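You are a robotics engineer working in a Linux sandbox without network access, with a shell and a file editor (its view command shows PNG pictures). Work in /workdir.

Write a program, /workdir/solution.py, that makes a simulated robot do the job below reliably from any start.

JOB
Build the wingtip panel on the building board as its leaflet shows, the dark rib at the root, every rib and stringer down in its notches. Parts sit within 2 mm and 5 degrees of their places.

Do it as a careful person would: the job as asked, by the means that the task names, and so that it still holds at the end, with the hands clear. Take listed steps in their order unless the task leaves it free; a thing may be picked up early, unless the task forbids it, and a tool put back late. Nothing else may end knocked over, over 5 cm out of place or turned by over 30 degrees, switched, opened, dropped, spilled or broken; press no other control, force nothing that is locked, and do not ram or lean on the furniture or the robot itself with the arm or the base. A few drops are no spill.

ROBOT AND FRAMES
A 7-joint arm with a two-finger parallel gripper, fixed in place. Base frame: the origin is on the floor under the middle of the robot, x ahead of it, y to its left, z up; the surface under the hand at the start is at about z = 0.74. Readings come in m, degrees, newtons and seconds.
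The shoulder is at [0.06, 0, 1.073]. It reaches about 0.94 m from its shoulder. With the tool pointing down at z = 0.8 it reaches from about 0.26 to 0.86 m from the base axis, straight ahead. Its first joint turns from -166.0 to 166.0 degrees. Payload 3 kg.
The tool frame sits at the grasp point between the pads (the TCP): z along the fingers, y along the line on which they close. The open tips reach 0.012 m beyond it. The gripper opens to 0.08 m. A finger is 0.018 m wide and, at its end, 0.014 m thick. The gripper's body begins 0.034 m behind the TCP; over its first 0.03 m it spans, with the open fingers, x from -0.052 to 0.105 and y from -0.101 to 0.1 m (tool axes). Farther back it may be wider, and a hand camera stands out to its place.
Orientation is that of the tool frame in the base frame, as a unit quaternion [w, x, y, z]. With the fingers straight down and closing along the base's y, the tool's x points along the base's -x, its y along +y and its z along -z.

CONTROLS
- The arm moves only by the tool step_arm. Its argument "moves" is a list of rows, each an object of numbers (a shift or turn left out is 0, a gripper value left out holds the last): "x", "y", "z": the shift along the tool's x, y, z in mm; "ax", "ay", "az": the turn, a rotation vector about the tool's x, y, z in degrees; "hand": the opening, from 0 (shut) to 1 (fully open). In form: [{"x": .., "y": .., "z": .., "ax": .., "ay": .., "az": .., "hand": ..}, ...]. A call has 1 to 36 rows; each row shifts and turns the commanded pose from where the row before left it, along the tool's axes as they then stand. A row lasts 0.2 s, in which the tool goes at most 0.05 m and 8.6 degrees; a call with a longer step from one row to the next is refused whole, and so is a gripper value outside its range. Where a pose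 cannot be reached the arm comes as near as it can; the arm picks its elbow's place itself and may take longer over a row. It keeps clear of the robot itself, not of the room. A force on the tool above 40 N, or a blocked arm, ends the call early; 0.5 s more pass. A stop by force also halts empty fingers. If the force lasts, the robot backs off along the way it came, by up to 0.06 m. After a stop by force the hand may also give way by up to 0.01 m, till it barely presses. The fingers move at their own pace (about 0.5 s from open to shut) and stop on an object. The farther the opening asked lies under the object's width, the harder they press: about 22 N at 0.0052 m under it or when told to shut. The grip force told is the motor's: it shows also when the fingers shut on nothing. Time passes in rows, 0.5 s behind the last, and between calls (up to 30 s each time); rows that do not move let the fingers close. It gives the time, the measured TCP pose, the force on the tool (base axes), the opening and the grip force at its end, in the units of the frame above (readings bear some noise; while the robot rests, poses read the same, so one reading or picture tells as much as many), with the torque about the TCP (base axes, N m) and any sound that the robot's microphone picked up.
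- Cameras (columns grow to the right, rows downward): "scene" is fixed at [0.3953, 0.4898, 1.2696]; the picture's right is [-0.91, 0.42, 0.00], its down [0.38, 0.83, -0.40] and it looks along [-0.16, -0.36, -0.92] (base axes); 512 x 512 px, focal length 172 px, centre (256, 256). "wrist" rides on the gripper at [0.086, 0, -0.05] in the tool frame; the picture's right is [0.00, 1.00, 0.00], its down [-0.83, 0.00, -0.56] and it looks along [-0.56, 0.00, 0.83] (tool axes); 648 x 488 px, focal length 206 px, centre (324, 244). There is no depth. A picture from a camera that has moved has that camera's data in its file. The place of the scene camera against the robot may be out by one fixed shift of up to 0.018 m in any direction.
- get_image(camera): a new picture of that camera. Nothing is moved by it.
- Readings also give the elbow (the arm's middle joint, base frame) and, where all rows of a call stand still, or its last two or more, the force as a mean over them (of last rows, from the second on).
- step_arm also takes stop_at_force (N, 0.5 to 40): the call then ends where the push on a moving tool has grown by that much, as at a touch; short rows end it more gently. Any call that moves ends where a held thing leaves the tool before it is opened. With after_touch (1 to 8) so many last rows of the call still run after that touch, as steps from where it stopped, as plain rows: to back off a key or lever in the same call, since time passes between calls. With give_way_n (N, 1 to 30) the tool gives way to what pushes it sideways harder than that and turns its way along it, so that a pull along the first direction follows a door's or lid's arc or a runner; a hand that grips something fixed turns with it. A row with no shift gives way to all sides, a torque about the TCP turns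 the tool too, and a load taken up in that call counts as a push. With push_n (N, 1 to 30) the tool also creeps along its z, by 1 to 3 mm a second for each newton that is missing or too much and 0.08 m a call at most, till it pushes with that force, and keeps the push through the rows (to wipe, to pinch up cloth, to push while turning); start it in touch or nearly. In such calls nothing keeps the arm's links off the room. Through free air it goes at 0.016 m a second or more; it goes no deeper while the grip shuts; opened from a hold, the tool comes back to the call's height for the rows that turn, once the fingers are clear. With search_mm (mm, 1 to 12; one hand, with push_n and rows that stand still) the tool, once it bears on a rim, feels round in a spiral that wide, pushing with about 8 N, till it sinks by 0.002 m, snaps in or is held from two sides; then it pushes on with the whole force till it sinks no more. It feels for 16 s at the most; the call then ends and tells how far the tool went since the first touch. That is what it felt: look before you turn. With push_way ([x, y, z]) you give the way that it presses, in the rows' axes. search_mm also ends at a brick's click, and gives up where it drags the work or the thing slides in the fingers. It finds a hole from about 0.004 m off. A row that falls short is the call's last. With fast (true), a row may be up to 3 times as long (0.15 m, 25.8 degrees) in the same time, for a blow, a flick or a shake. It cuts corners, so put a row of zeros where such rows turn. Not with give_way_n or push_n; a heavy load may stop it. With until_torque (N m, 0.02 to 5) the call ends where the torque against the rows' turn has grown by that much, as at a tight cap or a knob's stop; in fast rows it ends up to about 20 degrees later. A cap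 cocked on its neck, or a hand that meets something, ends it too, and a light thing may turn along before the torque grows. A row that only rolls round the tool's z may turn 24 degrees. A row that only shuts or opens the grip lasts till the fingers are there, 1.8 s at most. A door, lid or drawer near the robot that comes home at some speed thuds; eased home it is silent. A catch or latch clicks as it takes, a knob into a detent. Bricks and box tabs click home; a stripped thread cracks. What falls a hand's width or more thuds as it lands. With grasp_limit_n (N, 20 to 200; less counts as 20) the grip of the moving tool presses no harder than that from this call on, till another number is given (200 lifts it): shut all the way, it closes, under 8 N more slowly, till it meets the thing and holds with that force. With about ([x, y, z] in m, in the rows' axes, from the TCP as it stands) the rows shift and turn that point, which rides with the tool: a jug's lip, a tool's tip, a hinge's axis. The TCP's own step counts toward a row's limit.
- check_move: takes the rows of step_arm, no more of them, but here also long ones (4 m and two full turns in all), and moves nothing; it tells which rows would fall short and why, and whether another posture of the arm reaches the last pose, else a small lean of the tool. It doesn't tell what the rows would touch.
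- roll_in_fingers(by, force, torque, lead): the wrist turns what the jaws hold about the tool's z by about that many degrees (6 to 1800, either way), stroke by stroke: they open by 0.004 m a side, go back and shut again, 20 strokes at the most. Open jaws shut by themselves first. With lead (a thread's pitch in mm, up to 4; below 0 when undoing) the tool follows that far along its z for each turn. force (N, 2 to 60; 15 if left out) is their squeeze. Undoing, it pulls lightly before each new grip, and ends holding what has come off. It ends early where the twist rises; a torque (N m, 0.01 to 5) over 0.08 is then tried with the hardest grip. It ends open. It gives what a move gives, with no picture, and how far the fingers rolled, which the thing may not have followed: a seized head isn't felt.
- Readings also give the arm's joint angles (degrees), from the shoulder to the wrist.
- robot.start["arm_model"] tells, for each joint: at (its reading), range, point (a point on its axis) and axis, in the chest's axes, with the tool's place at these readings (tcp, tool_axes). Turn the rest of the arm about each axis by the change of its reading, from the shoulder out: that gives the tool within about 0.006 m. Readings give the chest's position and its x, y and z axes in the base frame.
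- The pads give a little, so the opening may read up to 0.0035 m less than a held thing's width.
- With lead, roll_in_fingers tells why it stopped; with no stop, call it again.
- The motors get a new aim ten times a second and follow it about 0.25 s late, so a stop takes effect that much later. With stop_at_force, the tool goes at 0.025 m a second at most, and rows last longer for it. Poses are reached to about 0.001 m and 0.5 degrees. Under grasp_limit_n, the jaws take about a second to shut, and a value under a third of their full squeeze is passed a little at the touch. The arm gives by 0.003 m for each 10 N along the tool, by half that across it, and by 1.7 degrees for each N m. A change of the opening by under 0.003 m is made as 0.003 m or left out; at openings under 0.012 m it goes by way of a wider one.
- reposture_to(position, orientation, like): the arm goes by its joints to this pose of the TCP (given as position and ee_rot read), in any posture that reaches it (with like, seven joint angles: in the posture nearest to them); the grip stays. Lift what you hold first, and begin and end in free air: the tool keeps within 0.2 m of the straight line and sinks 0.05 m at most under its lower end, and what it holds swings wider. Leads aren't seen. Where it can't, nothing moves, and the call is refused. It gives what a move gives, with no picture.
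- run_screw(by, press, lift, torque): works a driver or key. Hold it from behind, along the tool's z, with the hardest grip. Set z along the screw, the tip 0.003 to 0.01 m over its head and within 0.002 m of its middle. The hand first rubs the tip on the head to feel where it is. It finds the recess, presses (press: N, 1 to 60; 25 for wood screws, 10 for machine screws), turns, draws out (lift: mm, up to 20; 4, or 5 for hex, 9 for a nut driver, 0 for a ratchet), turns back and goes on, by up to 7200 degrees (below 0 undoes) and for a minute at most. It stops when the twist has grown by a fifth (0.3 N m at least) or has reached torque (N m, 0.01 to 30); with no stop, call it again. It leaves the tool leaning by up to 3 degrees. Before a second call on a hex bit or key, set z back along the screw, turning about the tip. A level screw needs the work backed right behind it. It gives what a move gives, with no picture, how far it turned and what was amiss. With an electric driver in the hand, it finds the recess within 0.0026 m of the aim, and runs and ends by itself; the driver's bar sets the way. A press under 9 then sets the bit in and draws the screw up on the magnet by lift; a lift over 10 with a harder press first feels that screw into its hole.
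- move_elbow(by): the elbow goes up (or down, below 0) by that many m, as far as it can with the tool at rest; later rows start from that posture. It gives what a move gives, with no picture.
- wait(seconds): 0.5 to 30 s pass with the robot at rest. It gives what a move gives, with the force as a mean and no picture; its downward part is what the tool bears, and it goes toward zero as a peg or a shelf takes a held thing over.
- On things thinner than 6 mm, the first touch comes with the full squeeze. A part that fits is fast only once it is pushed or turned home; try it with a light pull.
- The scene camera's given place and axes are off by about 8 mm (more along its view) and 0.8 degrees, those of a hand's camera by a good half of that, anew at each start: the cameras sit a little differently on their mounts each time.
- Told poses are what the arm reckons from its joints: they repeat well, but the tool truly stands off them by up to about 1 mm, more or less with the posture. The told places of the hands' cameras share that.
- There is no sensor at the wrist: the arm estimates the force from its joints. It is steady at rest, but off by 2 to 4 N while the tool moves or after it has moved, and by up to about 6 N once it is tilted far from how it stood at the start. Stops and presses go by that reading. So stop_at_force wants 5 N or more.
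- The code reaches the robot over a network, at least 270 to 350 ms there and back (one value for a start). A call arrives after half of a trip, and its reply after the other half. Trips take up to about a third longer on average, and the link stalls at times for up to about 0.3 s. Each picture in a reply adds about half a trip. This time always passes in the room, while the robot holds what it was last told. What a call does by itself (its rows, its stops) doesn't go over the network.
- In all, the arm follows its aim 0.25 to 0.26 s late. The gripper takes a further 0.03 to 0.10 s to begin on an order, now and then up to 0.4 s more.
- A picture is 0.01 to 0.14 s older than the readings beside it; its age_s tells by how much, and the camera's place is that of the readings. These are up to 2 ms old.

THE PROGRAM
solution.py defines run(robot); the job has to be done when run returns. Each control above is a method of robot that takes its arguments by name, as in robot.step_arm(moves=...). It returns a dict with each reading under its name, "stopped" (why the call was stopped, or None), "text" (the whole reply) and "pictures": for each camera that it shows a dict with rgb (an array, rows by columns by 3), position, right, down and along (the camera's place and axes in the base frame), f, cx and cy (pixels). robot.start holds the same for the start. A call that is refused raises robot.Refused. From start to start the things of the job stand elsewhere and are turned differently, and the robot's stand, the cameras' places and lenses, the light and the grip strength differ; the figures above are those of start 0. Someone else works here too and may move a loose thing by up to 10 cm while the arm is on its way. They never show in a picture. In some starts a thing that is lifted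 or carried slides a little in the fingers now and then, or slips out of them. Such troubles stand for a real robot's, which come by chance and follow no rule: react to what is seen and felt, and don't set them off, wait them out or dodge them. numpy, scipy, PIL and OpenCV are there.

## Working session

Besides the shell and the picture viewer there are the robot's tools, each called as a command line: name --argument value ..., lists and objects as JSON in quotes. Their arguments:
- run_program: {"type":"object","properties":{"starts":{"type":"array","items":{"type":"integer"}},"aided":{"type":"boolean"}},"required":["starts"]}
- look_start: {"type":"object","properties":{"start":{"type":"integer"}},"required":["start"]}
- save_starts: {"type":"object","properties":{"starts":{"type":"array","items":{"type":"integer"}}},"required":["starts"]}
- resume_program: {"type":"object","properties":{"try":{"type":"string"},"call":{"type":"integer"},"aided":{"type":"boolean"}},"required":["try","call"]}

Start 0 reads:
clock: 0.0
position: [0.4627, 0.1443, 1.0008]
ee_rot: [-0.001, 0.001, 1.0, 0.001]
contact_force: [0.0, 0.0, 0.0]
ft_torque: [0.0, 0.0, 0.0]
grip_width: 0.08
gripper_force: 0.0
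joint angles: [19.0, -15.1, 0.7, 146.5, 0.3, 48.7, 19.5]
elbow: [0.0572, 0.0, 1.3998]
chest position: [-0.0, 0.0, 1.0731]
chest axes: [[1.0, 0.0002, 0.0], [-0.0002, 1.0, 0.0], [0.0, 0.0, 1.0]]
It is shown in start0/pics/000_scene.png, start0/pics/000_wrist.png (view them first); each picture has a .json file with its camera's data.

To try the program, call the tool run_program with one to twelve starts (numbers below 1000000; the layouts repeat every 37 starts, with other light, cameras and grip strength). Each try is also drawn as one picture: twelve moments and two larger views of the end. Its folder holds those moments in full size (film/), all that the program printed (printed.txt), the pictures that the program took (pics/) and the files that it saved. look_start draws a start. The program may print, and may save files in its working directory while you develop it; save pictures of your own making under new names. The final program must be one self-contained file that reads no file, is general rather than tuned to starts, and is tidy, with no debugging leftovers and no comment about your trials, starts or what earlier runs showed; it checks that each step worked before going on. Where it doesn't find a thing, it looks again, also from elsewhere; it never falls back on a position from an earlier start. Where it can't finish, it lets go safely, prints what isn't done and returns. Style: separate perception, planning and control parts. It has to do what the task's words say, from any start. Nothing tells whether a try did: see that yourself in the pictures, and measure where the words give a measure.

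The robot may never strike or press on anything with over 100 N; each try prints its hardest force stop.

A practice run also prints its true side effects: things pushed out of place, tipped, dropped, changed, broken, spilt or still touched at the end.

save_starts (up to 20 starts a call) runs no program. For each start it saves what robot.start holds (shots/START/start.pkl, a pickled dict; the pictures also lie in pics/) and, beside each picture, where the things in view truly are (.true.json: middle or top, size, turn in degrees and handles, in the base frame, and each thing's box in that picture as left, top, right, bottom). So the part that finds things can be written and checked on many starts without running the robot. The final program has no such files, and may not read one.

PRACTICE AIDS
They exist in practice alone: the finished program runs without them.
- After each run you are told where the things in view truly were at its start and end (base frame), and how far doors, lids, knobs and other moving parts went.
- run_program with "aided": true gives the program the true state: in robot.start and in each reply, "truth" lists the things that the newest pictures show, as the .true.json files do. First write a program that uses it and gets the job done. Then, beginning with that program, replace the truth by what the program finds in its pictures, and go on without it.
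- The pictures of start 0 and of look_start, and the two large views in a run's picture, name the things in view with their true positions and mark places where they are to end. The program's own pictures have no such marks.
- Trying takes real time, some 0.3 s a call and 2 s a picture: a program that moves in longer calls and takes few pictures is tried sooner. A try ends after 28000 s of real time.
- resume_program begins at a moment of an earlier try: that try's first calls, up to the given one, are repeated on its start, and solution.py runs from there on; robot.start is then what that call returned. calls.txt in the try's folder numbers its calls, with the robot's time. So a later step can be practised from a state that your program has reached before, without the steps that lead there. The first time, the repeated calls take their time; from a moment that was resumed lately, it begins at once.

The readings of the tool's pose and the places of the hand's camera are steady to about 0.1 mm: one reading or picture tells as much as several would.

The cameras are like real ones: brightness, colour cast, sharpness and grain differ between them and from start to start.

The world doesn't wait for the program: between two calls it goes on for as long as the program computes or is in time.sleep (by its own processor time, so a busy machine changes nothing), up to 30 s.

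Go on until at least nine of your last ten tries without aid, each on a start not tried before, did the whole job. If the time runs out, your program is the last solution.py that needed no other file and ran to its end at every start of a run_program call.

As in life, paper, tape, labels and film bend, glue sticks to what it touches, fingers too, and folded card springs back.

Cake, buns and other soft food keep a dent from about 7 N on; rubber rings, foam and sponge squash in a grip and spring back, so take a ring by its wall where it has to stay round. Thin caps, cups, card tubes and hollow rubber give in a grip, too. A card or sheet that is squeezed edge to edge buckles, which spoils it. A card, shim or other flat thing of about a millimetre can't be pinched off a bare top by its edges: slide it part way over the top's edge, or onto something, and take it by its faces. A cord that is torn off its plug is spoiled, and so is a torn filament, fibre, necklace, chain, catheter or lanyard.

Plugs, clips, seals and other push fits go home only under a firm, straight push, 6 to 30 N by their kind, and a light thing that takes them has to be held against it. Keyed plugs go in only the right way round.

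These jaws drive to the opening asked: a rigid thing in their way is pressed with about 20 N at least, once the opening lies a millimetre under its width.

```bash
cd /workdir; ls -laR . | head -50; cat start0/pics/*.json; nproc; python3 -c "import cv2, scipy, numpy; print(cv2.__version__, scipy.__version__, numpy.__version__)"
```

```text
.:
total 16
drwxr-xr-x  4 agent agent 4096 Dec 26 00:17 .
drwxr-xr-x 22 root  root  4096 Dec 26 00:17 ..
drwxr-xr-x  2 agent agent 4096 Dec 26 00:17 pics
drwxr-xr-x  3 agent agent 4096 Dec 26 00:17 start0

./pics:
total 8
drwxr-xr-x 2 agent agent 4096 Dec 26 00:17 .
drwxr-xr-x 4 agent agent 4096 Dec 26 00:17 ..

./start0:
total 12
drwxr-xr-x 3 agent agent 4096 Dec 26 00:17 .
drwxr-xr-x 4 agent agent 4096 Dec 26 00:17 ..
drwxr-xr-x 2 agent agent 4096 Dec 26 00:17 pics

./start0/pics:
total 892
drwxr-xr-x 2 agent agent   4096 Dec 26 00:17 .
drwxr-xr-x 3 agent agent   4096 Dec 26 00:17 ..
-rw-r--r-- 1 agent agent    198 Jan  1  1970 000_scene.json
-rw-r--r-- 1 agent agent 399828 Jan  1  1970 000_scene.png
-rw-r--r-- 1 agent agent    193 Jan  1  1970 000_wrist.json
-rw-r--r-- 1 agent agent 491870 Jan  1  1970 000_wrist.png
{"position": [0.3953, 0.4898, 1.2696], "right": [-0.9091, 0.4166, 0.0], "down": [0.3826, 0.8349, -0.3956], "along": [-0.1648, -0.3596, -0.9184], "f": 171.6, "cx": 256.0, "cy": 256.0, "age_s": 0.089}{"position": [0.3763, 0.146, 1.0519], "right": [0.0012, 1.0, 0.001], "down": [0.8278, -0.0015, 0.5611], "along": [0.5611, 0.0001, -0.8278], "f": 206.0, "cx": 324.0, "cy": 244.0, "age_s": 0.094}2
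4.12.0 1.16.1 2.3.5
```

View /workdir/start0/pics/000_scene.png

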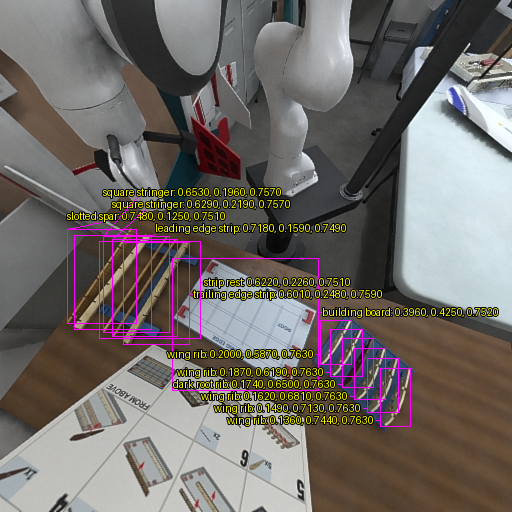

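View /workdir/start0/pics/000_wrist.png

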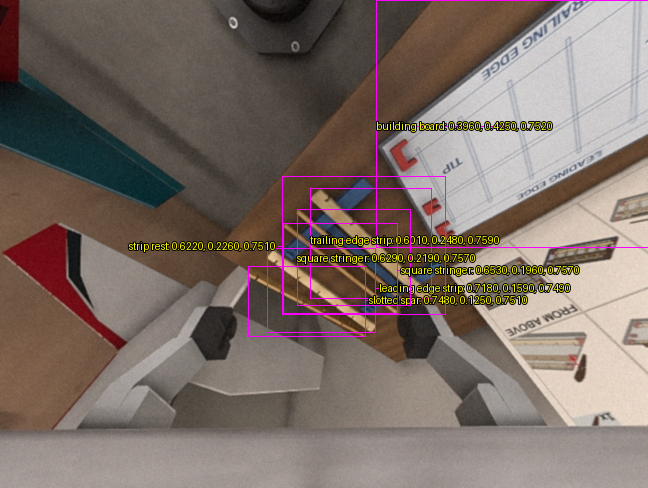

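save_starts --starts '[0,1,2,3,4,5,6,7,8,9,10,11,12,13,14,15,16,17,18,19]'

```text
shots/0: start.pkl, pics/000_scene.true.json, pics/000_wrist.true.json
shots/1: start.pkl, pics/000_scene.true.json, pics/000_wrist.true.json
shots/2: start.pkl, pics/000_scene.true.json, pics/000_wrist.true.json
shots/3: start.pkl, pics/000_scene.true.json, pics/000_wrist.true.json
shots/4: start.pkl, pics/000_scene.true.json, pics/000_wrist.true.json
shots/5: start.pkl, pics/000_scene.true.json, pics/000_wrist.true.json
shots/6: start.pkl, pics/000_scene.true.json, pics/000_wrist.true.json
shots/7: start.pkl, pics/000_scene.true.json, pics/000_wrist.true.json
shots/8: start.pkl, pics/000_scene.true.json, pics/000_wrist.true.json
shots/9: start.pkl, pics/000_scene.true.json, pics/000_wrist.true.json
shots/10: start.pkl, pics/000_scene.true.json, pics/000_wrist.true.json
shots/11: start.pkl, pics/000_scene.true.json, pics/000_wrist.true.json
shots/12: start.pkl, pics/000_scene.true.json, pics/000_wrist.true.json
shots/13: start.pkl, pics/000_scene.true.json, pics/000_wrist.true.json
shots/14: start.pkl, pics/000_scene.true.json, pics/000_wrist.true.json
shots/15: start.pkl, pics/000_scene.true.json, pics/000_wrist.true.json
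shots/16: start.pkl, pics/000_scene.true.json, pics/000_wrist.true.json
shots/17: start.pkl, pics/000_scene.true.json, pics/000_wrist.true.json
shots/18: start.pkl, pics/000_scene.true.json, pics/000_wrist.true.json
shots/19: start.pkl, pics/000_scene.true.json, pics/000_wrist.true.json
```

```bash
cd /workdir; ls -R shots/0; cat shots/0/pics/000_scene.true.json; echo; python3 -c "
import pickle
s=pickle.load(open('shots/0/start.pkl','rb'))
for k,v in s.items():
    if k=='pictures':
        for c,p in v.items(): print(c,{a:(b if a!='rgb' else b.shape) for a,b in p.items()})
    else: print(k,':',v)
"
```

```text
shots/0:
pics
start.pkl

shots/0/pics:
000_scene.json
000_scene.png
000_scene.true.json
000_wrist.json
000_wrist.png
000_wrist.true.json
{"time_s": 0.0, "things": [{"name": "building board", "centre": [0.396, 0.425, 0.752], "size": [0.36, 0.21, 0.025], "yaw": -51.0, "tilt": 0, "foot_top_z": [0.74, 0.765], "box": [172, 258, 318, 390]}, {"name": "leading edge strip", "centre": [0.718, 0.159, 0.749], "size": [0.316, 0.016, 0.019], "yaw": 43.0, "tilt": 0, "foot_top_z": [0.74, 0.759], "box": [74, 235, 151, 329]}, {"name": "trailing edge strip", "centre": [0.601, 0.248, 0.759], "size": [0.316, 0.022, 0.011], "yaw": 45.0, "tilt": 0, "foot_top_z": [0.754, 0.765], "box": [123, 242, 189, 344]}, {"name": "slotted spar", "centre": [0.748, 0.125, 0.751], "size": [0.316, 0.006, 0.022], "yaw": -130.0, "tilt": 0, "foot_top_z": [0.74, 0.762], "box": [67, 229, 136, 323]}, {"name": "dark root rib", "centre": [0.174, 0.65, 0.763], "size": [0.004, 0.143, 0.03], "yaw": -68.0, "tilt": 0, "foot_top_z": [0.748, 0.778], "box": [342, 338, 373, 387]}, {"name": "wing rib", "centre": [0.149, 0.713, 0.763], "size": [0.004, 0.143, 0.03], "yaw": -68.0, "tilt": 0, "foot_top_z": [0.748, 0.778],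 "box": [367, 358, 398, 412]}, {"name": "wing rib", "centre": [0.136, 0.744, 0.763], "size": [0.004, 0.143, 0.03], "yaw": -68.0, "tilt": 0, "foot_top_z": [0.748, 0.778], "box": [380, 368, 410, 426]}, {"name": "wing rib", "centre": [0.162, 0.681, 0.763], "size": [0.004, 0.143, 0.03], "yaw": -68.0, "tilt": 0, "foot_top_z": [0.748, 0.778], "box": [354, 348, 385, 399]}, {"name": "wing rib", "centre": [0.187, 0.619, 0.763], "size": [0.004, 0.143, 0.03], "yaw": -68.0, "tilt": 0, "foot_top_z": [0.748, 0.778], "box": [330, 329, 362, 376]}, {"name": "wing rib", "centre": [0.2, 0.587, 0.763], "size": [0.004, 0.143, 0.03], "yaw": -68.0, "tilt": 0, "foot_top_z": [0.748, 0.778], "box": [320, 320, 351, 364]}, {"name": "square stringer", "centre": [0.629, 0.219, 0.757], "size": [0.316, 0.006, 0.006], "yaw": 45.0, "tilt": 0, "foot_top_z": [0.754, 0.76], "box": [112, 239, 177, 336]}, {"name": "square stringer", "centre": [0.653, 0.196, 0.757], "size": [0.316, 0.006, 0.006], "yaw": 45.0, "tilt": 0, "foot_top_z": [0.754, 0.76], "box": [103, 236, 169, 332]}, {"name": "strip rest", "centre": [0.622, 0.226, 0.751], "size": [0.248, 0.19, 0.022], "yaw": 45.0, "tilt": 0, "foot_top_z": [0.74, 0.762], "box": [99, 241, 200, 338]}]}
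stopped : None
text : clock: 0.0
position: [0.4627, 0.1443, 1.0008]
ee_rot: [-0.001, 0.001, 1.0, 0.001]
contact_force: [0.0, 0.0, 0.0]
ft_torque: [0.0, 0.0, 0.0]
grip_width: 0.08
gripper_force: 0.0
joint angles: [19.0, -15.1, 0.7, 146.5, 0.3, 48.7, 19.5]
elbow: [0.0572, 0.0, 1.3998]
chest position: [-0.0, 0.0, 1.0731]
chest axes: [[1.0, 0.0002, 0.0], [-0.0002, 1.0, 0.0], [0.0, 0.0, 1.0]]
clock : 0.0
position : [0.4627, 0.1443, 1.0008]
ee_rot : [-0.001, 0.001, 1.0, 0.001]
contact_force : [0.0, 0.0, 0.0]
ft_torque : [0.0, 0.0, 0.0]
grip_width : 0.08
gripper_force : 0.0
joint angles : [19.0, -15.1, 0.7, 146.5, 0.3, 48.7, 19.5]
elbow : [0.0572, 0.0, 1.3998]
chest position : [-0.0, 0.0, 1.0731]
chest axes : [[1.0, 0.0002, 0.0], [-0.0002, 1.0, 0.0], [0.0, 0.0, 1.0]]
scene {'position': array([0.3953, 0.4898, 1.2696]), 'right': array([-0.9091,  0.4166,  0.    ]), 'down': array([ 0.3826,  0.8349, -0.3956]), 'along': array([-0.1648, -0.3596, -0.9184]), 'f': 171.6, 'cx': 256.0, 'cy': 256.0, 'age_s': 0.089, 'rgb': (512, 512, 3)}
wrist {'position': array([0.3763, 0.146 , 1.0519]), 'right': array([0.0012, 1.    , 0.001 ]), 'down': array([ 0.8278, -0.0015,  0.5611]), 'along': array([ 5.611e-01,  1.000e-04, -8.278e-01]), 'f': 206.0, 'cx': 324.0, 'cy': 244.0, 'age_s': 0.094, 'rgb': (488, 648, 3)}
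arm_model : {'at': [19.01, -15.13, 0.68, 146.47, 0.34, 48.71, 19.52], 'range': [[-164.0, 164.0], [-99.0, 99.0], [-164.0, 164.0], [6.0, 174.0], [-164.0, 164.0], [-33.0, 179.0], [-209.0, 119.0]], 'point': [[0.06, 0.0, 0.0], [0.06, 0.0, 0.0], [-0.018, -0.0269, 0.305], [0.057, 0.0, 0.3266], [0.38, 0.1148, 0.1349], [0.38, 0.1148, 0.1349], [0.4628, 0.1442, 0.0278]], 'axis': [[0.0, 0.0, 1.0], [-0.3257, 0.9455, 0.0], [-0.2468, -0.085, 0.9653], [-0.3366, 0.9417, -0.0031], [0.7077, 0.2508, -0.6605], [-0.3329, 0.943, 0.0014], [-0.0013, 0.001, -1.0]], 'slides': [False, False, False, False, False, False, False], 'tcp': [0.4627, 0.1443, -0.0722], 'tool_axes': [[-1.0, 0.0014, 0.0013], [0.0014, 1.0, 0.001], [-0.0013, 0.001, -1.0]]}
```

```bash
cd /workdir; python3 -c "
import json,pickle
for i in range(20):
    s=pickle.load(open(f'shots/{i}/start.pkl','rb'))
    print('---',i,s['position'],s['ee_rot'],s['chest position'],s['scene']['position'],s['scene']['along'],s['scene']['f'],s['wrist']['f'], s['joint angles'])
    t=json.load(open(f'shots/{i}/pics/000_scene.true.json'))
    for x in t['things']:
        print('  ',x['name'],x['centre'],x['size'],x['yaw'],x['tilt'],x['foot_top_z'], {k:v for k,v in x.items() if k not in ('name','centre','size','yaw','tilt','foot_top_z','box')} or '')
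" | head -150
```

```text
Traceback (most recent call last):
  File "<string>", line 5, in <module>
    print('---',i,s['position'],s['ee_rot'],s['chest position'],s['scene']['position'],s['scene']['along'],s['scene']['f'],s['wrist']['f'], s['joint angles'])
                                                                ~^^^^^^^^^
KeyError: 'scene'
```

```bash
cd /workdir; mkdir -p v; python3 -c "
import cv2,numpy as np
for k in range(4):
    ims=[cv2.imread(f'shots/{i}/pics/000_scene.png') for i in range(k*6,min(20,k*6+6))]
    while len(ims)<6: ims.append(np.zeros_like(ims[0]))
    cv2.imwrite(f'v/sc{k}.png',np.vstack([np.hstack(ims[:3]),np.hstack(ims[3:])]))
"
```

```text
(no output)
```

View /workdir/v/sc0.png

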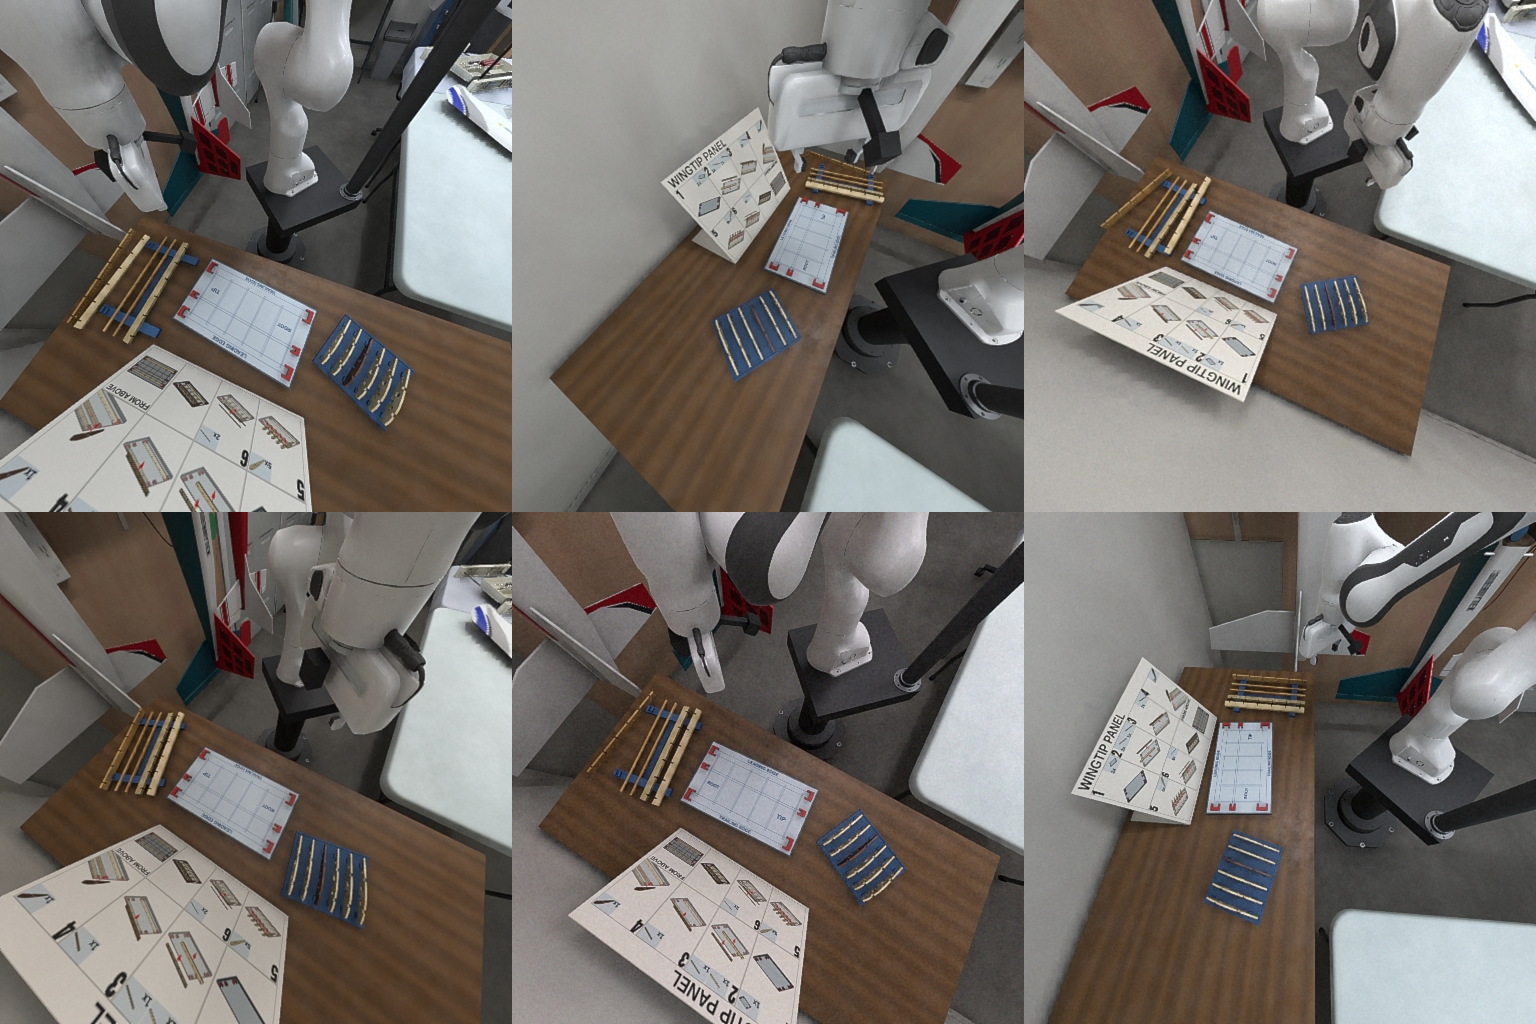

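```bash
cd /workdir; python3 -c "
import json,pickle
for i in range(20):
    s=pickle.load(open(f'shots/{i}/start.pkl','rb'))
    P=s['pictures']
    print('---',i,s['position'],s['ee_rot'],s['chest position'],P['scene']['position'],P['scene']['f'],P['wrist']['f'])
    t=json.load(open(f'shots/{i}/pics/000_scene.true.json'))
    for x in t['things']:
        if x['name']=='wing rib' and i>2: continue
        print('  ',x['name'],x['centre'],x['size'],x['yaw'],x['tilt'],x['foot_top_z'], {k:v for k,v in x.items() if k not in ('name','centre','size','yaw','tilt','foot_top_z','box')} or '')
" 
```

```text
--- 0 [0.4627, 0.1443, 1.0008] [-0.001, 0.001, 1.0, 0.001] [-0.0, 0.0, 1.0731] [0.3953 0.4898 1.2696] 171.6 206.0
   building board [0.396, 0.425, 0.752] [0.36, 0.21, 0.025] -51.0 0 [0.74, 0.765] 
   leading edge strip [0.718, 0.159, 0.749] [0.316, 0.016, 0.019] 43.0 0 [0.74, 0.759] 
   trailing edge strip [0.601, 0.248, 0.759] [0.316, 0.022, 0.011] 45.0 0 [0.754, 0.765] 
   slotted spar [0.748, 0.125, 0.751] [0.316, 0.006, 0.022] -130.0 0 [0.74, 0.762] 
   dark root rib [0.174, 0.65, 0.763] [0.004, 0.143, 0.03] -68.0 0 [0.748, 0.778] 
   wing rib [0.149, 0.713, 0.763] [0.004, 0.143, 0.03] -68.0 0 [0.748, 0.778] 
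   wing rib [0.136, 0.744, 0.763] [0.004, 0.143, 0.03] -68.0 0 [0.748, 0.778] 
   wing rib [0.162, 0.681, 0.763] [0.004, 0.143, 0.03] -68.0 0 [0.748, 0.778] 
   wing rib [0.187, 0.619, 0.763] [0.004, 0.143, 0.03] -68.0 0 [0.748, 0.778] 
   wing rib [0.2, 0.587, 0.763] [0.004, 0.143, 0.03] -68.0 0 [0.748, 0.778] 
   square stringer [0.629, 0.219, 0.757] [0.316, 0.006, 0.006] 45.0 0 [0.754, 0.76] 
   square stringer [0.653, 0.196, 0.757] [0.316, 0.006, 0.006] 45.0 0 [0.754, 0.76] 
   strip rest [0.622, 0.226, 0.751] [0.248, 0.19, 0.022] 45.0 0 [0.74, 0.762] 
--- 1 [0.3088, 0.467, 1.0878] [0.0, 0.0, 1.0, 0.0] [-0.0, -0.0001, 1.0729] [0.0634 0.6464 1.2709] 171.6 206.0
   building board [0.363, 0.396, 0.752] [0.36, 0.21, 0.025] -39.0 0 [0.74, 0.765] 
   leading edge strip [0.536, 0.181, 0.763] [0.316, 0.016, 0.019] 56.0 0 [0.754, 0.773] 
   trailing edge strip [0.573, 0.156, 0.759] [0.316, 0.022, 0.011] 56.0 0 [0.754, 0.765] 
   slotted spar [0.743, 0.109, 0.751] [0.316, 0.006, 0.022] -138.0 0 [0.74, 0.762] 
   dark root rib [0.124, 0.639, 0.763] [0.004, 0.143, 0.03] -76.0 0 [0.748, 0.778] 
   wing rib [0.108, 0.705, 0.763] [0.004, 0.143, 0.03] -76.0 0 [0.748, 0.778] 
   wing rib [0.1, 0.738, 0.763] [0.004, 0.143, 0.03] -76.0 0 [0.748, 0.778] 
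   wing rib [0.116, 0.672, 0.763] [0.004, 0.143, 0.03] -76.0 0 [0.748, 0.778] 
   wing rib [0.132, 0.606, 0.763] [0.004, 0.143, 0.03] -76.0 0 [0.748, 0.778] 
   wing rib [0.14, 0.573, 0.763] [0.004, 0.143, 0.03] -76.0 0 [0.748, 0.778] 
   square stringer [0.607, 0.134, 0.757] [0.316, 0.006, 0.006] 56.0 0 [0.754, 0.76] 
   square stringer [0.634, 0.116, 0.757] [0.316, 0.006, 0.006] 56.0 0 [0.754, 0.76] 
   leaflet [0.553, 0.594, 0.873] [0.42, 0.193, 0.265] -45.0 0 [0.74, 1.005] 
   rib holder [0.12, 0.655, 0.747] [0.2, 0.162, 0.015] -76.0 0 [0.74, 0.755] 
--- 2 [0.078, 0.4058, 0.9865] [0.0, 0.0, 1.0, 0.0] [0.0, 0.0001, 1.0729] [0.3973 0.6438 1.4281] 194.5 206.0
   building board [0.468, 0.435, 0.752] [0.36, 0.21, 0.025] -47.0 0 [0.74, 0.765] 
   leading edge strip [0.585, 0.227, 0.763] [0.316, 0.016, 0.019] 46.0 0 [0.754, 0.773] 
   trailing edge strip [0.649, 0.217, 0.759] [0.316, 0.022, 0.011] 41.0 0 [0.754, 0.765] 
   slotted spar [0.744, 0.089, 0.759] [0.316, 0.006, 0.022] 23.0 10 [0.74, 0.779] 
   dark root rib [0.252, 0.709, 0.763] [0.004, 0.143, 0.03] -13.0 0 [0.748, 0.778] 
   wing rib [0.186, 0.724, 0.763] [0.004, 0.143, 0.03] -13.0 0 [0.748, 0.778] 
   wing rib [0.153, 0.732, 0.763] [0.004, 0.143, 0.03] -13.0 0 [0.748, 0.778] 
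   wing rib [0.219, 0.717, 0.763] [0.004, 0.143, 0.03] -13.0 0 [0.748, 0.778] 
   wing rib [0.285, 0.701, 0.763] [0.004, 0.143, 0.03] -13.0 0 [0.748, 0.778] 
   wing rib [0.318, 0.693, 0.763] [0.004, 0.143, 0.03] -13.0 0 [0.748, 0.778] 
   square stringer [0.676, 0.187, 0.757] [0.316, 0.006, 0.006] 41.0 0 [0.754, 0.76] 
   square stringer [0.698, 0.162, 0.757] [0.316, 0.006, 0.006] 41.0 0 [0.754, 0.76] 
   rib holder [0.236, 0.713, 0.747] [0.2, 0.162, 0.015] -13.0 0 [0.74, 0.755] 
--- 3 [0.2287, 0.4479, 1.0541] [0.0, 0.0, 1.0, 0.0] [-0.0001, 0.0001, 1.0729] [0.3967 0.6388 1.2688] 172.3 206.0
   building board [0.433, 0.484, 0.752] [0.36, 0.21, 0.025] -44.0 0 [0.74, 0.765] 
   leading edge strip [0.612, 0.272, 0.763] [0.316, 0.016, 0.019] 67.0 0 [0.754, 0.773] 
   trailing edge strip [0.654, 0.254, 0.759] [0.316, 0.022, 0.011] 67.0 0 [0.754, 0.765] 
   slotted spar [0.753, 0.213, 0.765] [0.316, 0.006, 0.022] 67.0 0 [0.754, 0.776] 
   dark root rib [0.256, 0.743, 0.763] [0.004, 0.143, 0.03] -35.0 0 [0.748, 0.778] 
   square stringer [0.691, 0.239, 0.757] [0.316, 0.006, 0.006] 67.0 0 [0.754, 0.76] 
   square stringer [0.721, 0.226, 0.757] [0.316, 0.006, 0.006] 67.0 0 [0.754, 0.76] 
   rib holder [0.242, 0.753, 0.747] [0.2, 0.162, 0.015] -35.0 0 [0.74, 0.755] 
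--- 4 [0.431, 0.1471, 1.0125] [0.0, -0.001, 1.0, 0.0] [0.0001, 0.0002, 1.073] [0.3983 0.4939 1.428 ] 224.9 206.0
   building board [0.437, 0.407, 0.752] [0.36, 0.21, 0.025] 139.0 0 [0.74, 0.765] 
   leading edge strip [0.616, 0.235, 0.763] [0.316, 0.016, 0.019] 55.0 0 [0.754, 0.773] 
   trailing edge strip [0.653, 0.21, 0.759] [0.316, 0.022, 0.011] 55.0 0 [0.754, 0.765] 
   slotted spar [0.777, 0.105, 0.751] [0.316, 0.006, 0.022] -137.0 0 [0.74, 0.762] 
   dark root rib [0.182, 0.635, 0.763] [0.004, 0.143, 0.03] -70.0 0 [0.748, 0.778] 
   square stringer [0.686, 0.187, 0.757] [0.316, 0.006, 0.006] 55.0 0 [0.754, 0.76] 
   square stringer [0.713, 0.168, 0.757] [0.316, 0.006, 0.006] 55.0 0 [0.754, 0.76] 
   strip rest [0.678, 0.192, 0.751] [0.248, 0.19, 0.022] 55.0 0 [0.74, 0.762] 
--- 5 [0.425, 0.1299, 0.9867] [0.0, 0.0, 1.0, 0.0] [0.0, -0.0001, 1.073] [0.0597 0.6416 1.4292] 216.0 206.0
   building board [0.405, 0.504, 0.752] [0.36, 0.21, 0.025] -41.0 0 [0.74, 0.765] 
   leading edge strip [0.546, 0.292, 0.763] [0.316, 0.016, 0.019] 42.0 0 [0.754, 0.773] 
   trailing edge strip [0.576, 0.259, 0.759] [0.316, 0.022, 0.011] 42.0 0 [0.754, 0.765] 
   slotted spar [0.649, 0.179, 0.765] [0.316, 0.006, 0.022] 42.0 0 [0.754, 0.776] 
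   dark root rib [0.131, 0.693, 0.763] [0.004, 0.143, 0.03] -60.0 0 [0.748, 0.778] 
   square stringer [0.603, 0.229, 0.757] [0.316, 0.006, 0.006] 42.0 0 [0.754, 0.76] 
   square stringer [0.626, 0.205, 0.757] [0.316, 0.006, 0.006] 42.0 0 [0.754, 0.76] 
   strip rest [0.597, 0.237, 0.751] [0.248, 0.19, 0.022] 42.0 0 [0.74, 0.762] 
--- 6 [0.3804, 0.4105, 0.9944] [0.0, 0.0, 1.0, 0.0] [-0.0001, -0.0, 1.073] [0.3956 0.6397 1.2685] 252.0 206.0
   building board [0.386, 0.509, 0.752] [0.36, 0.21, 0.025] -49.0 0 [0.74, 0.765] 
   leading edge strip [0.549, 0.291, 0.763] [0.316, 0.016, 0.019] 36.0 0 [0.754, 0.773] 
   trailing edge strip [0.575, 0.254, 0.759] [0.316, 0.022, 0.011] 36.0 0 [0.754, 0.765] 
   slotted spar [0.639, 0.167, 0.765] [0.316, 0.006, 0.022] 36.0 0 [0.754, 0.776] 
   dark root rib [0.106, 0.709, 0.763] [0.004, 0.143, 0.03] -37.0 0 [0.748, 0.778] 
   square stringer [0.599, 0.222, 0.757] [0.316, 0.006, 0.006] 36.0 0 [0.754, 0.76] 
   square stringer [0.618, 0.195, 0.757] [0.316, 0.006, 0.006] 36.0 0 [0.754, 0.76] 
   leaflet [0.538, 0.697, 0.873] [0.42, 0.193, 0.265] -44.0 0 [0.74, 1.005] 
   strip rest [0.593, 0.23, 0.751] [0.248, 0.19, 0.022] 36.0 0 [0.74, 0.762] 
--- 7 [0.3905, 0.1265, 1.0669] [-0.001, 0.001, 1.0, 0.001] [-0.0, -0.0002, 1.0728] [0.06   0.4965 1.4283] 192.6 206.0
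   building board [0.428, 0.543, 0.752] [0.36, 0.21, 0.025] -46.0 0 [0.74, 0.765] 
   leading edge strip [0.677, 0.408, 0.763] [0.316, 0.016, 0.019] 48.0 0 [0.754, 0.773] 
   trailing edge strip [0.711, 0.378, 0.759] [0.316, 0.022, 0.011] 48.0 0 [0.754, 0.765] 
   slotted spar [0.791, 0.306, 0.765] [0.316, 0.006, 0.022] 48.0 0 [0.754, 0.776] 
   dark root rib [0.155, 0.744, 0.763] [0.004, 0.143, 0.03] -36.0 0 [0.748, 0.778] 
   square stringer [0.74, 0.351, 0.757] [0.316, 0.006, 0.006] 48.0 0 [0.754, 0.76] 
   square stringer [0.765, 0.329, 0.757] [0.316, 0.006, 0.006] 48.0 0 [0.754, 0.76] 
--- 8 [0.2371, 0.4294, 1.0892] [0.0, 0.0, 1.0, 0.0] [-0.0001, -0.0002, 1.073] [ 0.3973 -0.4744  1.2836] 210.8 206.0
   building board [0.302, 0.465, 0.752] [0.36, 0.21, 0.025] -46.0 0 [0.74, 0.765] 
   leading edge strip [0.463, 0.315, 0.763] [0.316, 0.016, 0.019] 45.0 0 [0.754, 0.773] 
   trailing edge strip [0.495, 0.283, 0.759] [0.316, 0.022, 0.011] 45.0 0 [0.754, 0.765] 
   slotted spar [0.645, 0.225, 0.751] [0.316, 0.006, 0.022] 47.0 0 [0.74, 0.762] 
   dark root rib [0.036, 0.685, 0.763] [0.004, 0.143, 0.03] -66.0 0 [0.748, 0.778] 
   square stringer [0.523, 0.255, 0.757] [0.316, 0.006, 0.006] 45.0 0 [0.754, 0.76] 
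   square stringer [0.547, 0.231, 0.757] [0.316, 0.006, 0.006] 45.0 0 [0.754, 0.76] 
   leaflet [0.421, 0.679, 0.873] [0.42, 0.193, 0.265] -49.0 0 [0.74, 1.005] 
--- 9 [0.4532, 0.1563, 0.9883] [0.0, 0.0, 1.0, 0.0] [0.0001, -0.0, 1.0731] [0.4066 0.6334 1.2736] 239.9 206.0
   building board [0.562, 0.127, 0.752] [0.36, 0.21, 0.025] -95.0 0 [0.74, 0.765] 
   leading edge strip [0.558, -0.111, 0.763] [0.316, 0.016, 0.019] 0.0 0 [0.754, 0.773] 
   trailing edge strip [0.558, -0.156, 0.759] [0.316, 0.022, 0.011] 0.0 0 [0.754, 0.765] 
   slotted spar [0.579, -0.319, 0.751] [0.316, 0.006, 0.022] -176.0 0 [0.74, 0.762] 
   dark root rib [0.547, 0.474, 0.763] [0.004, 0.143, 0.03] -78.0 0 [0.748, 0.778] 
   square stringer [0.558, -0.196, 0.757] [0.316, 0.006, 0.006] 0.0 0 [0.754, 0.76] 
   square stringer [0.558, -0.229, 0.757] [0.316, 0.006, 0.006] 0.0 0 [0.754, 0.76] 
   leaflet [0.8, 0.13, 0.873] [0.42, 0.193, 0.265] -89.0 0 [0.74, 1.005] 
   rib holder [0.543, 0.491, 0.747] [0.2, 0.162, 0.015] -78.0 0 [0.74, 0.755] 
   strip rest [0.558, -0.186, 0.751] [0.248, 0.19, 0.022] 0.0 0 [0.74, 0.762] 
--- 10 [0.4246, 0.3248, 1.0309] [0.0, 0.0, 1.0, 0.0] [-0.0001, 0.0001, 1.0732] [ 0.231  -0.4753  1.4457] 250.1 206.0
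   building board [0.461, 0.454, 0.752] [0.36, 0.21, 0.025] -44.0 0 [0.74, 0.765] 
   leading edge strip [0.686, 0.27, 0.763] [0.316, 0.016, 0.019] 49.0 0 [0.754, 0.773] 
   trailing edge strip [0.72, 0.241, 0.759] [0.316, 0.022, 0.011] 49.0 0 [0.754, 0.765] 
   slotted spar [0.802, 0.17, 0.765] [0.316, 0.006, 0.022] 49.0 0 [0.754, 0.776] 
   dark root rib [0.237, 0.699, 0.763] [0.004, 0.143, 0.03] -31.0 0 [0.748, 0.778] 
   square stringer [0.751, 0.214, 0.757] [0.316, 0.006, 0.006] 49.0 0 [0.754, 0.76] 
   square stringer [0.776, 0.193, 0.757] [0.316, 0.006, 0.006] 49.0 0 [0.754, 0.76] 
   leaflet [0.63, 0.645, 0.873] [0.42, 0.193, 0.265] -40.0 0 [0.74, 1.005] 
   strip rest [0.743, 0.221, 0.751] [0.248, 0.19, 0.022] 49.0 0 [0.74, 0.762] 
--- 11 [0.4241, 0.3506, 1.0784] [0.001, -0.002, 1.0, 0.0] [-0.0001, -0.0001, 1.0732] [ 0.2309 -0.4777  1.4408] 194.4 206.0
   building board [0.539, 0.515, 0.752] [0.36, 0.21, 0.025] -47.0 0 [0.74, 0.765] 
   leading edge strip [0.734, 0.328, 0.763] [0.316, 0.016, 0.019] 36.0 0 [0.754, 0.773] 
   trailing edge strip [0.761, 0.291, 0.759] [0.316, 0.022, 0.011] 36.0 0 [0.754, 0.765] 
   slotted spar [0.824, 0.204, 0.765] [0.316, 0.006, 0.022] 36.0 0 [0.754, 0.776] 
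   dark root rib [0.304, 0.716, 0.763] [0.004, 0.143, 0.03] -54.0 0 [0.748, 0.778] 
   square stringer [0.784, 0.259, 0.757] [0.316, 0.006, 0.006] 36.0 0 [0.754, 0.76] 
   square stringer [0.804, 0.232, 0.757] [0.316, 0.006, 0.006] 36.0 0 [0.754, 0.76] 
--- 12 [-0.03, 0.4842, 1.0667] [0.0, 0.0, 1.0, 0.0] [0.0001, 0.0001, 1.0732] [0.392  0.4962 1.4277] 187.3 206.0
   building board [0.388, 0.439, 0.752] [0.36, 0.21, 0.025] 142.0 0 [0.74, 0.765] 
   leading edge strip [0.627, 0.285, 0.763] [0.316, 0.016, 0.019] 53.0 0 [0.754, 0.773] 
   trailing edge strip [0.663, 0.258, 0.759] [0.316, 0.022, 0.011] 53.0 0 [0.754, 0.765] 
   slotted spar [0.749, 0.193, 0.765] [0.316, 0.006, 0.022] 53.0 0 [0.754, 0.776] 
   dark root rib [0.253, 0.744, 0.763] [0.004, 0.143, 0.03] -41.0 0 [0.748, 0.778] 
   square stringer [0.695, 0.234, 0.757] [0.316, 0.006, 0.006] 53.0 0 [0.754, 0.76] 
   square stringer [0.722, 0.214, 0.757] [0.316, 0.006, 0.006] 53.0 0 [0.754, 0.76] 
--- 13 [0.1619, 0.4485, 1.0301] [0.0, -0.001, 1.0, 0.001] [0.0001, -0.0, 1.0729] [0.3959 0.639  1.2697] 185.7 206.0
   building board [0.381, 0.504, 0.752] [0.36, 0.21, 0.025] -49.0 0 [0.74, 0.765] 
   leading edge strip [0.624, 0.367, 0.763] [0.316, 0.016, 0.019] 56.0 0 [0.754, 0.773] 
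   trailing edge strip [0.661, 0.342, 0.759] [0.316, 0.022, 0.011] 56.0 0 [0.754, 0.765] 
   slotted spar [0.782, 0.329, 0.762] [0.316, 0.006, 0.022] 55.0 4 [0.74, 0.784] 
   dark root rib [0.157, 0.744, 0.763] [0.004, 0.143, 0.03] -24.0 0 [0.748, 0.778] 
   square stringer [0.694, 0.319, 0.757] [0.316, 0.006, 0.006] 56.0 0 [0.754, 0.76] 
   square stringer [0.721, 0.301, 0.757] [0.316, 0.006, 0.006] 56.0 0 [0.754, 0.76] 
   rib holder [0.141, 0.751, 0.747] [0.2, 0.162, 0.015] -24.0 0 [0.74, 0.755] 
--- 14 [0.2696, 0.3489, 1.0099] [0.0, 0.0, 1.0, 0.0] [-0.0, 0.0001, 1.073] [0.3969 0.6396 1.2684] 171.6 206.0
   building board [0.471, 0.413, 0.752] [0.36, 0.21, 0.025] -136.0 0 [0.74, 0.765] 
   leading edge strip [0.594, 0.308, 0.763] [0.316, 0.016, 0.019] 48.0 0 [0.754, 0.773] 
   trailing edge strip [0.627, 0.277, 0.759] [0.316, 0.022, 0.011] 48.0 0 [0.754, 0.765] 
   slotted spar [0.708, 0.205, 0.765] [0.316, 0.006, 0.022] 48.0 0 [0.754, 0.776] 
   dark root rib [0.207, 0.656, 0.763] [0.004, 0.143, 0.03] -57.0 0 [0.748, 0.778] 
   square stringer [0.657, 0.251, 0.757] [0.316, 0.006, 0.006] 48.0 0 [0.754, 0.76] 
   square stringer [0.682, 0.228, 0.757] [0.316, 0.006, 0.006] 48.0 0 [0.754, 0.76] 
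   rib holder [0.198, 0.67, 0.747] [0.2, 0.162, 0.015] -57.0 0 [0.74, 0.755] 
--- 15 [0.4573, -0.1601, 1.0532] [-0.001, 0.0, 1.0, 0.0] [-0.0, -0.0, 1.0729] [0.0672 0.486  1.2769] 226.9 206.0
   building board [0.549, 0.086, 0.752] [0.36, 0.21, 0.025] -96.0 0 [0.74, 0.765] 
   leading edge strip [0.532, -0.17, 0.763] [0.316, 0.016, 0.019] 4.0 0 [0.754, 0.773] 
   trailing edge strip [0.536, -0.215, 0.759] [0.316, 0.022, 0.011] 4.0 0 [0.754, 0.765] 
   slotted spar [0.543, -0.323, 0.765] [0.316, 0.006, 0.022] 4.0 0 [0.754, 0.776] 
   dark root rib [0.616, 0.427, 0.763] [0.004, 0.143, 0.03] -80.0 0 [0.748, 0.778] 
   square stringer [0.538, -0.255, 0.757] [0.316, 0.006, 0.006] 4.0 0 [0.754, 0.76] 
   square stringer [0.541, -0.288, 0.757] [0.316, 0.006, 0.006] 4.0 0 [0.754, 0.76] 
   strip rest [0.538, -0.245, 0.751] [0.248, 0.19, 0.022] 4.0 0 [0.74, 0.762] 
--- 16 [0.0433, 0.4574, 1.0486] [0.0, 0.0, 1.0, 0.0] [-0.0002, -0.0001, 1.0732] [0.0608 0.5042 1.4287] 206.4 206.0
   building board [0.368, 0.501, 0.752] [0.36, 0.21, 0.025] -45.0 0 [0.74, 0.765] 
   leading edge strip [0.638, 0.363, 0.763] [0.316, 0.016, 0.019] -143.0 5 [0.74, 0.787] 
   trailing edge strip [0.589, 0.267, 0.759] [0.316, 0.022, 0.011] 38.0 0 [0.754, 0.765] 
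   slotted spar [0.657, 0.183, 0.765] [0.316, 0.006, 0.022] 38.0 0 [0.754, 0.776] 
   dark root rib [0.188, 0.753, 0.763] [0.004, 0.143, 0.03] -35.0 0 [0.748, 0.778] 
   square stringer [0.614, 0.236, 0.757] [0.316, 0.006, 0.006] 38.0 0 [0.754, 0.76] 
   square stringer [0.635, 0.21, 0.757] [0.316, 0.006, 0.006] 38.0 0 [0.754, 0.76] 
--- 17 [0.2281, 0.4136, 1.0754] [0.0, 0.0, 1.0, 0.0] [0.0002, -0.0001, 1.0729] [0.3985 0.6404 1.428 ] 202.7 206.0
   building board [0.313, 0.429, 0.752] [0.36, 0.21, 0.025] -54.0 0 [0.74, 0.765] 
   leading edge strip [0.601, 0.334, 0.763] [0.316, 0.016, 0.019] 30.0 0 [0.754, 0.773] 
   trailing edge strip [0.624, 0.295, 0.759] [0.316, 0.022, 0.011] 30.0 0 [0.754, 0.765] 
   slotted spar [0.677, 0.202, 0.765] [0.316, 0.006, 0.022] 30.0 0 [0.754, 0.776] 
   dark root rib [0.088, 0.663, 0.763] [0.004, 0.143, 0.03] -71.0 0 [0.748, 0.778] 
   square stringer [0.643, 0.261, 0.757] [0.316, 0.006, 0.006] 30.0 0 [0.754, 0.76] 
   square stringer [0.66, 0.232, 0.757] [0.316, 0.006, 0.006] 30.0 0 [0.754, 0.76] 
   leaflet [0.457, 0.708, 0.873] [0.42, 0.193, 0.265] -45.0 0 [0.74, 1.005] 
   rib holder [0.082, 0.679, 0.747] [0.2, 0.162, 0.015] -71.0 0 [0.74, 0.755] 
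--- 18 [0.3639, 0.4243, 1.0122] [-0.001, -0.001, 1.0, -0.001] [0.0001, 0.0001, 1.073] [0.3981 0.6402 1.4291] 242.1 206.0
   building board [0.44, 0.465, 0.752] [0.36, 0.21, 0.025] -45.0 0 [0.74, 0.765] 
   leading edge strip [0.586, 0.264, 0.763] [0.316, 0.016, 0.019] 46.0 0 [0.754, 0.773] 
   trailing edge strip [0.618, 0.233, 0.759] [0.316, 0.022, 0.011] 46.0 0 [0.754, 0.765] 
   slotted spar [0.725, 0.128, 0.751] [0.316, 0.006, 0.022] 46.0 0 [0.74, 0.762] 
   dark root rib [0.138, 0.616, 0.763] [0.004, 0.143, 0.03] -82.0 0 [0.748, 0.778] 
   square stringer [0.647, 0.205, 0.757] [0.316, 0.006, 0.006] 46.0 0 [0.754, 0.76] 
   square stringer [0.671, 0.182, 0.757] [0.316, 0.006, 0.006] 46.0 0 [0.754, 0.76] 
   leaflet [0.605, 0.63, 0.873] [0.42, 0.193, 0.265] -46.0 0 [0.74, 1.005] 
   rib holder [0.135, 0.633, 0.747] [0.2, 0.162, 0.015] -82.0 0 [0.74, 0.755] 
   strip rest [0.64, 0.212, 0.751] [0.248, 0.19, 0.022] 46.0 0 [0.74, 0.762] 
--- 19 [0.0431, 0.5199, 1.0351] [0.0, 0.0, 1.0, 0.0] [-0.0, 0.0, 1.073] [0.2196 0.4972 1.4274] 197.0 206.0
   building board [0.411, 0.532, 0.752] [0.36, 0.21, 0.025] -46.0 0 [0.74, 0.765] 
   leading edge strip [0.618, 0.327, 0.763] [0.316, 0.016, 0.019] 40.0 0 [0.754, 0.773] 
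   trailing edge strip [0.647, 0.293, 0.759] [0.316, 0.022, 0.011] 40.0 0 [0.754, 0.765] 
   slotted spar [0.551, 0.375, 0.751] [0.316, 0.006, 0.022] 46.0 0 [0.74, 0.762] 
   dark root rib [0.117, 0.694, 0.763] [0.004, 0.143, 0.03] -26.0 0 [0.748, 0.778] 
   square stringer [0.673, 0.262, 0.757] [0.316, 0.006, 0.006] 40.0 0 [0.754, 0.76] 
   square stringer [0.694, 0.237, 0.757] [0.316, 0.006, 0.006] 40.0 0 [0.754, 0.76] 
   rib holder [0.102, 0.701, 0.747] [0.2, 0.162, 0.015] -26.0 0 [0.74, 0.755] 
```

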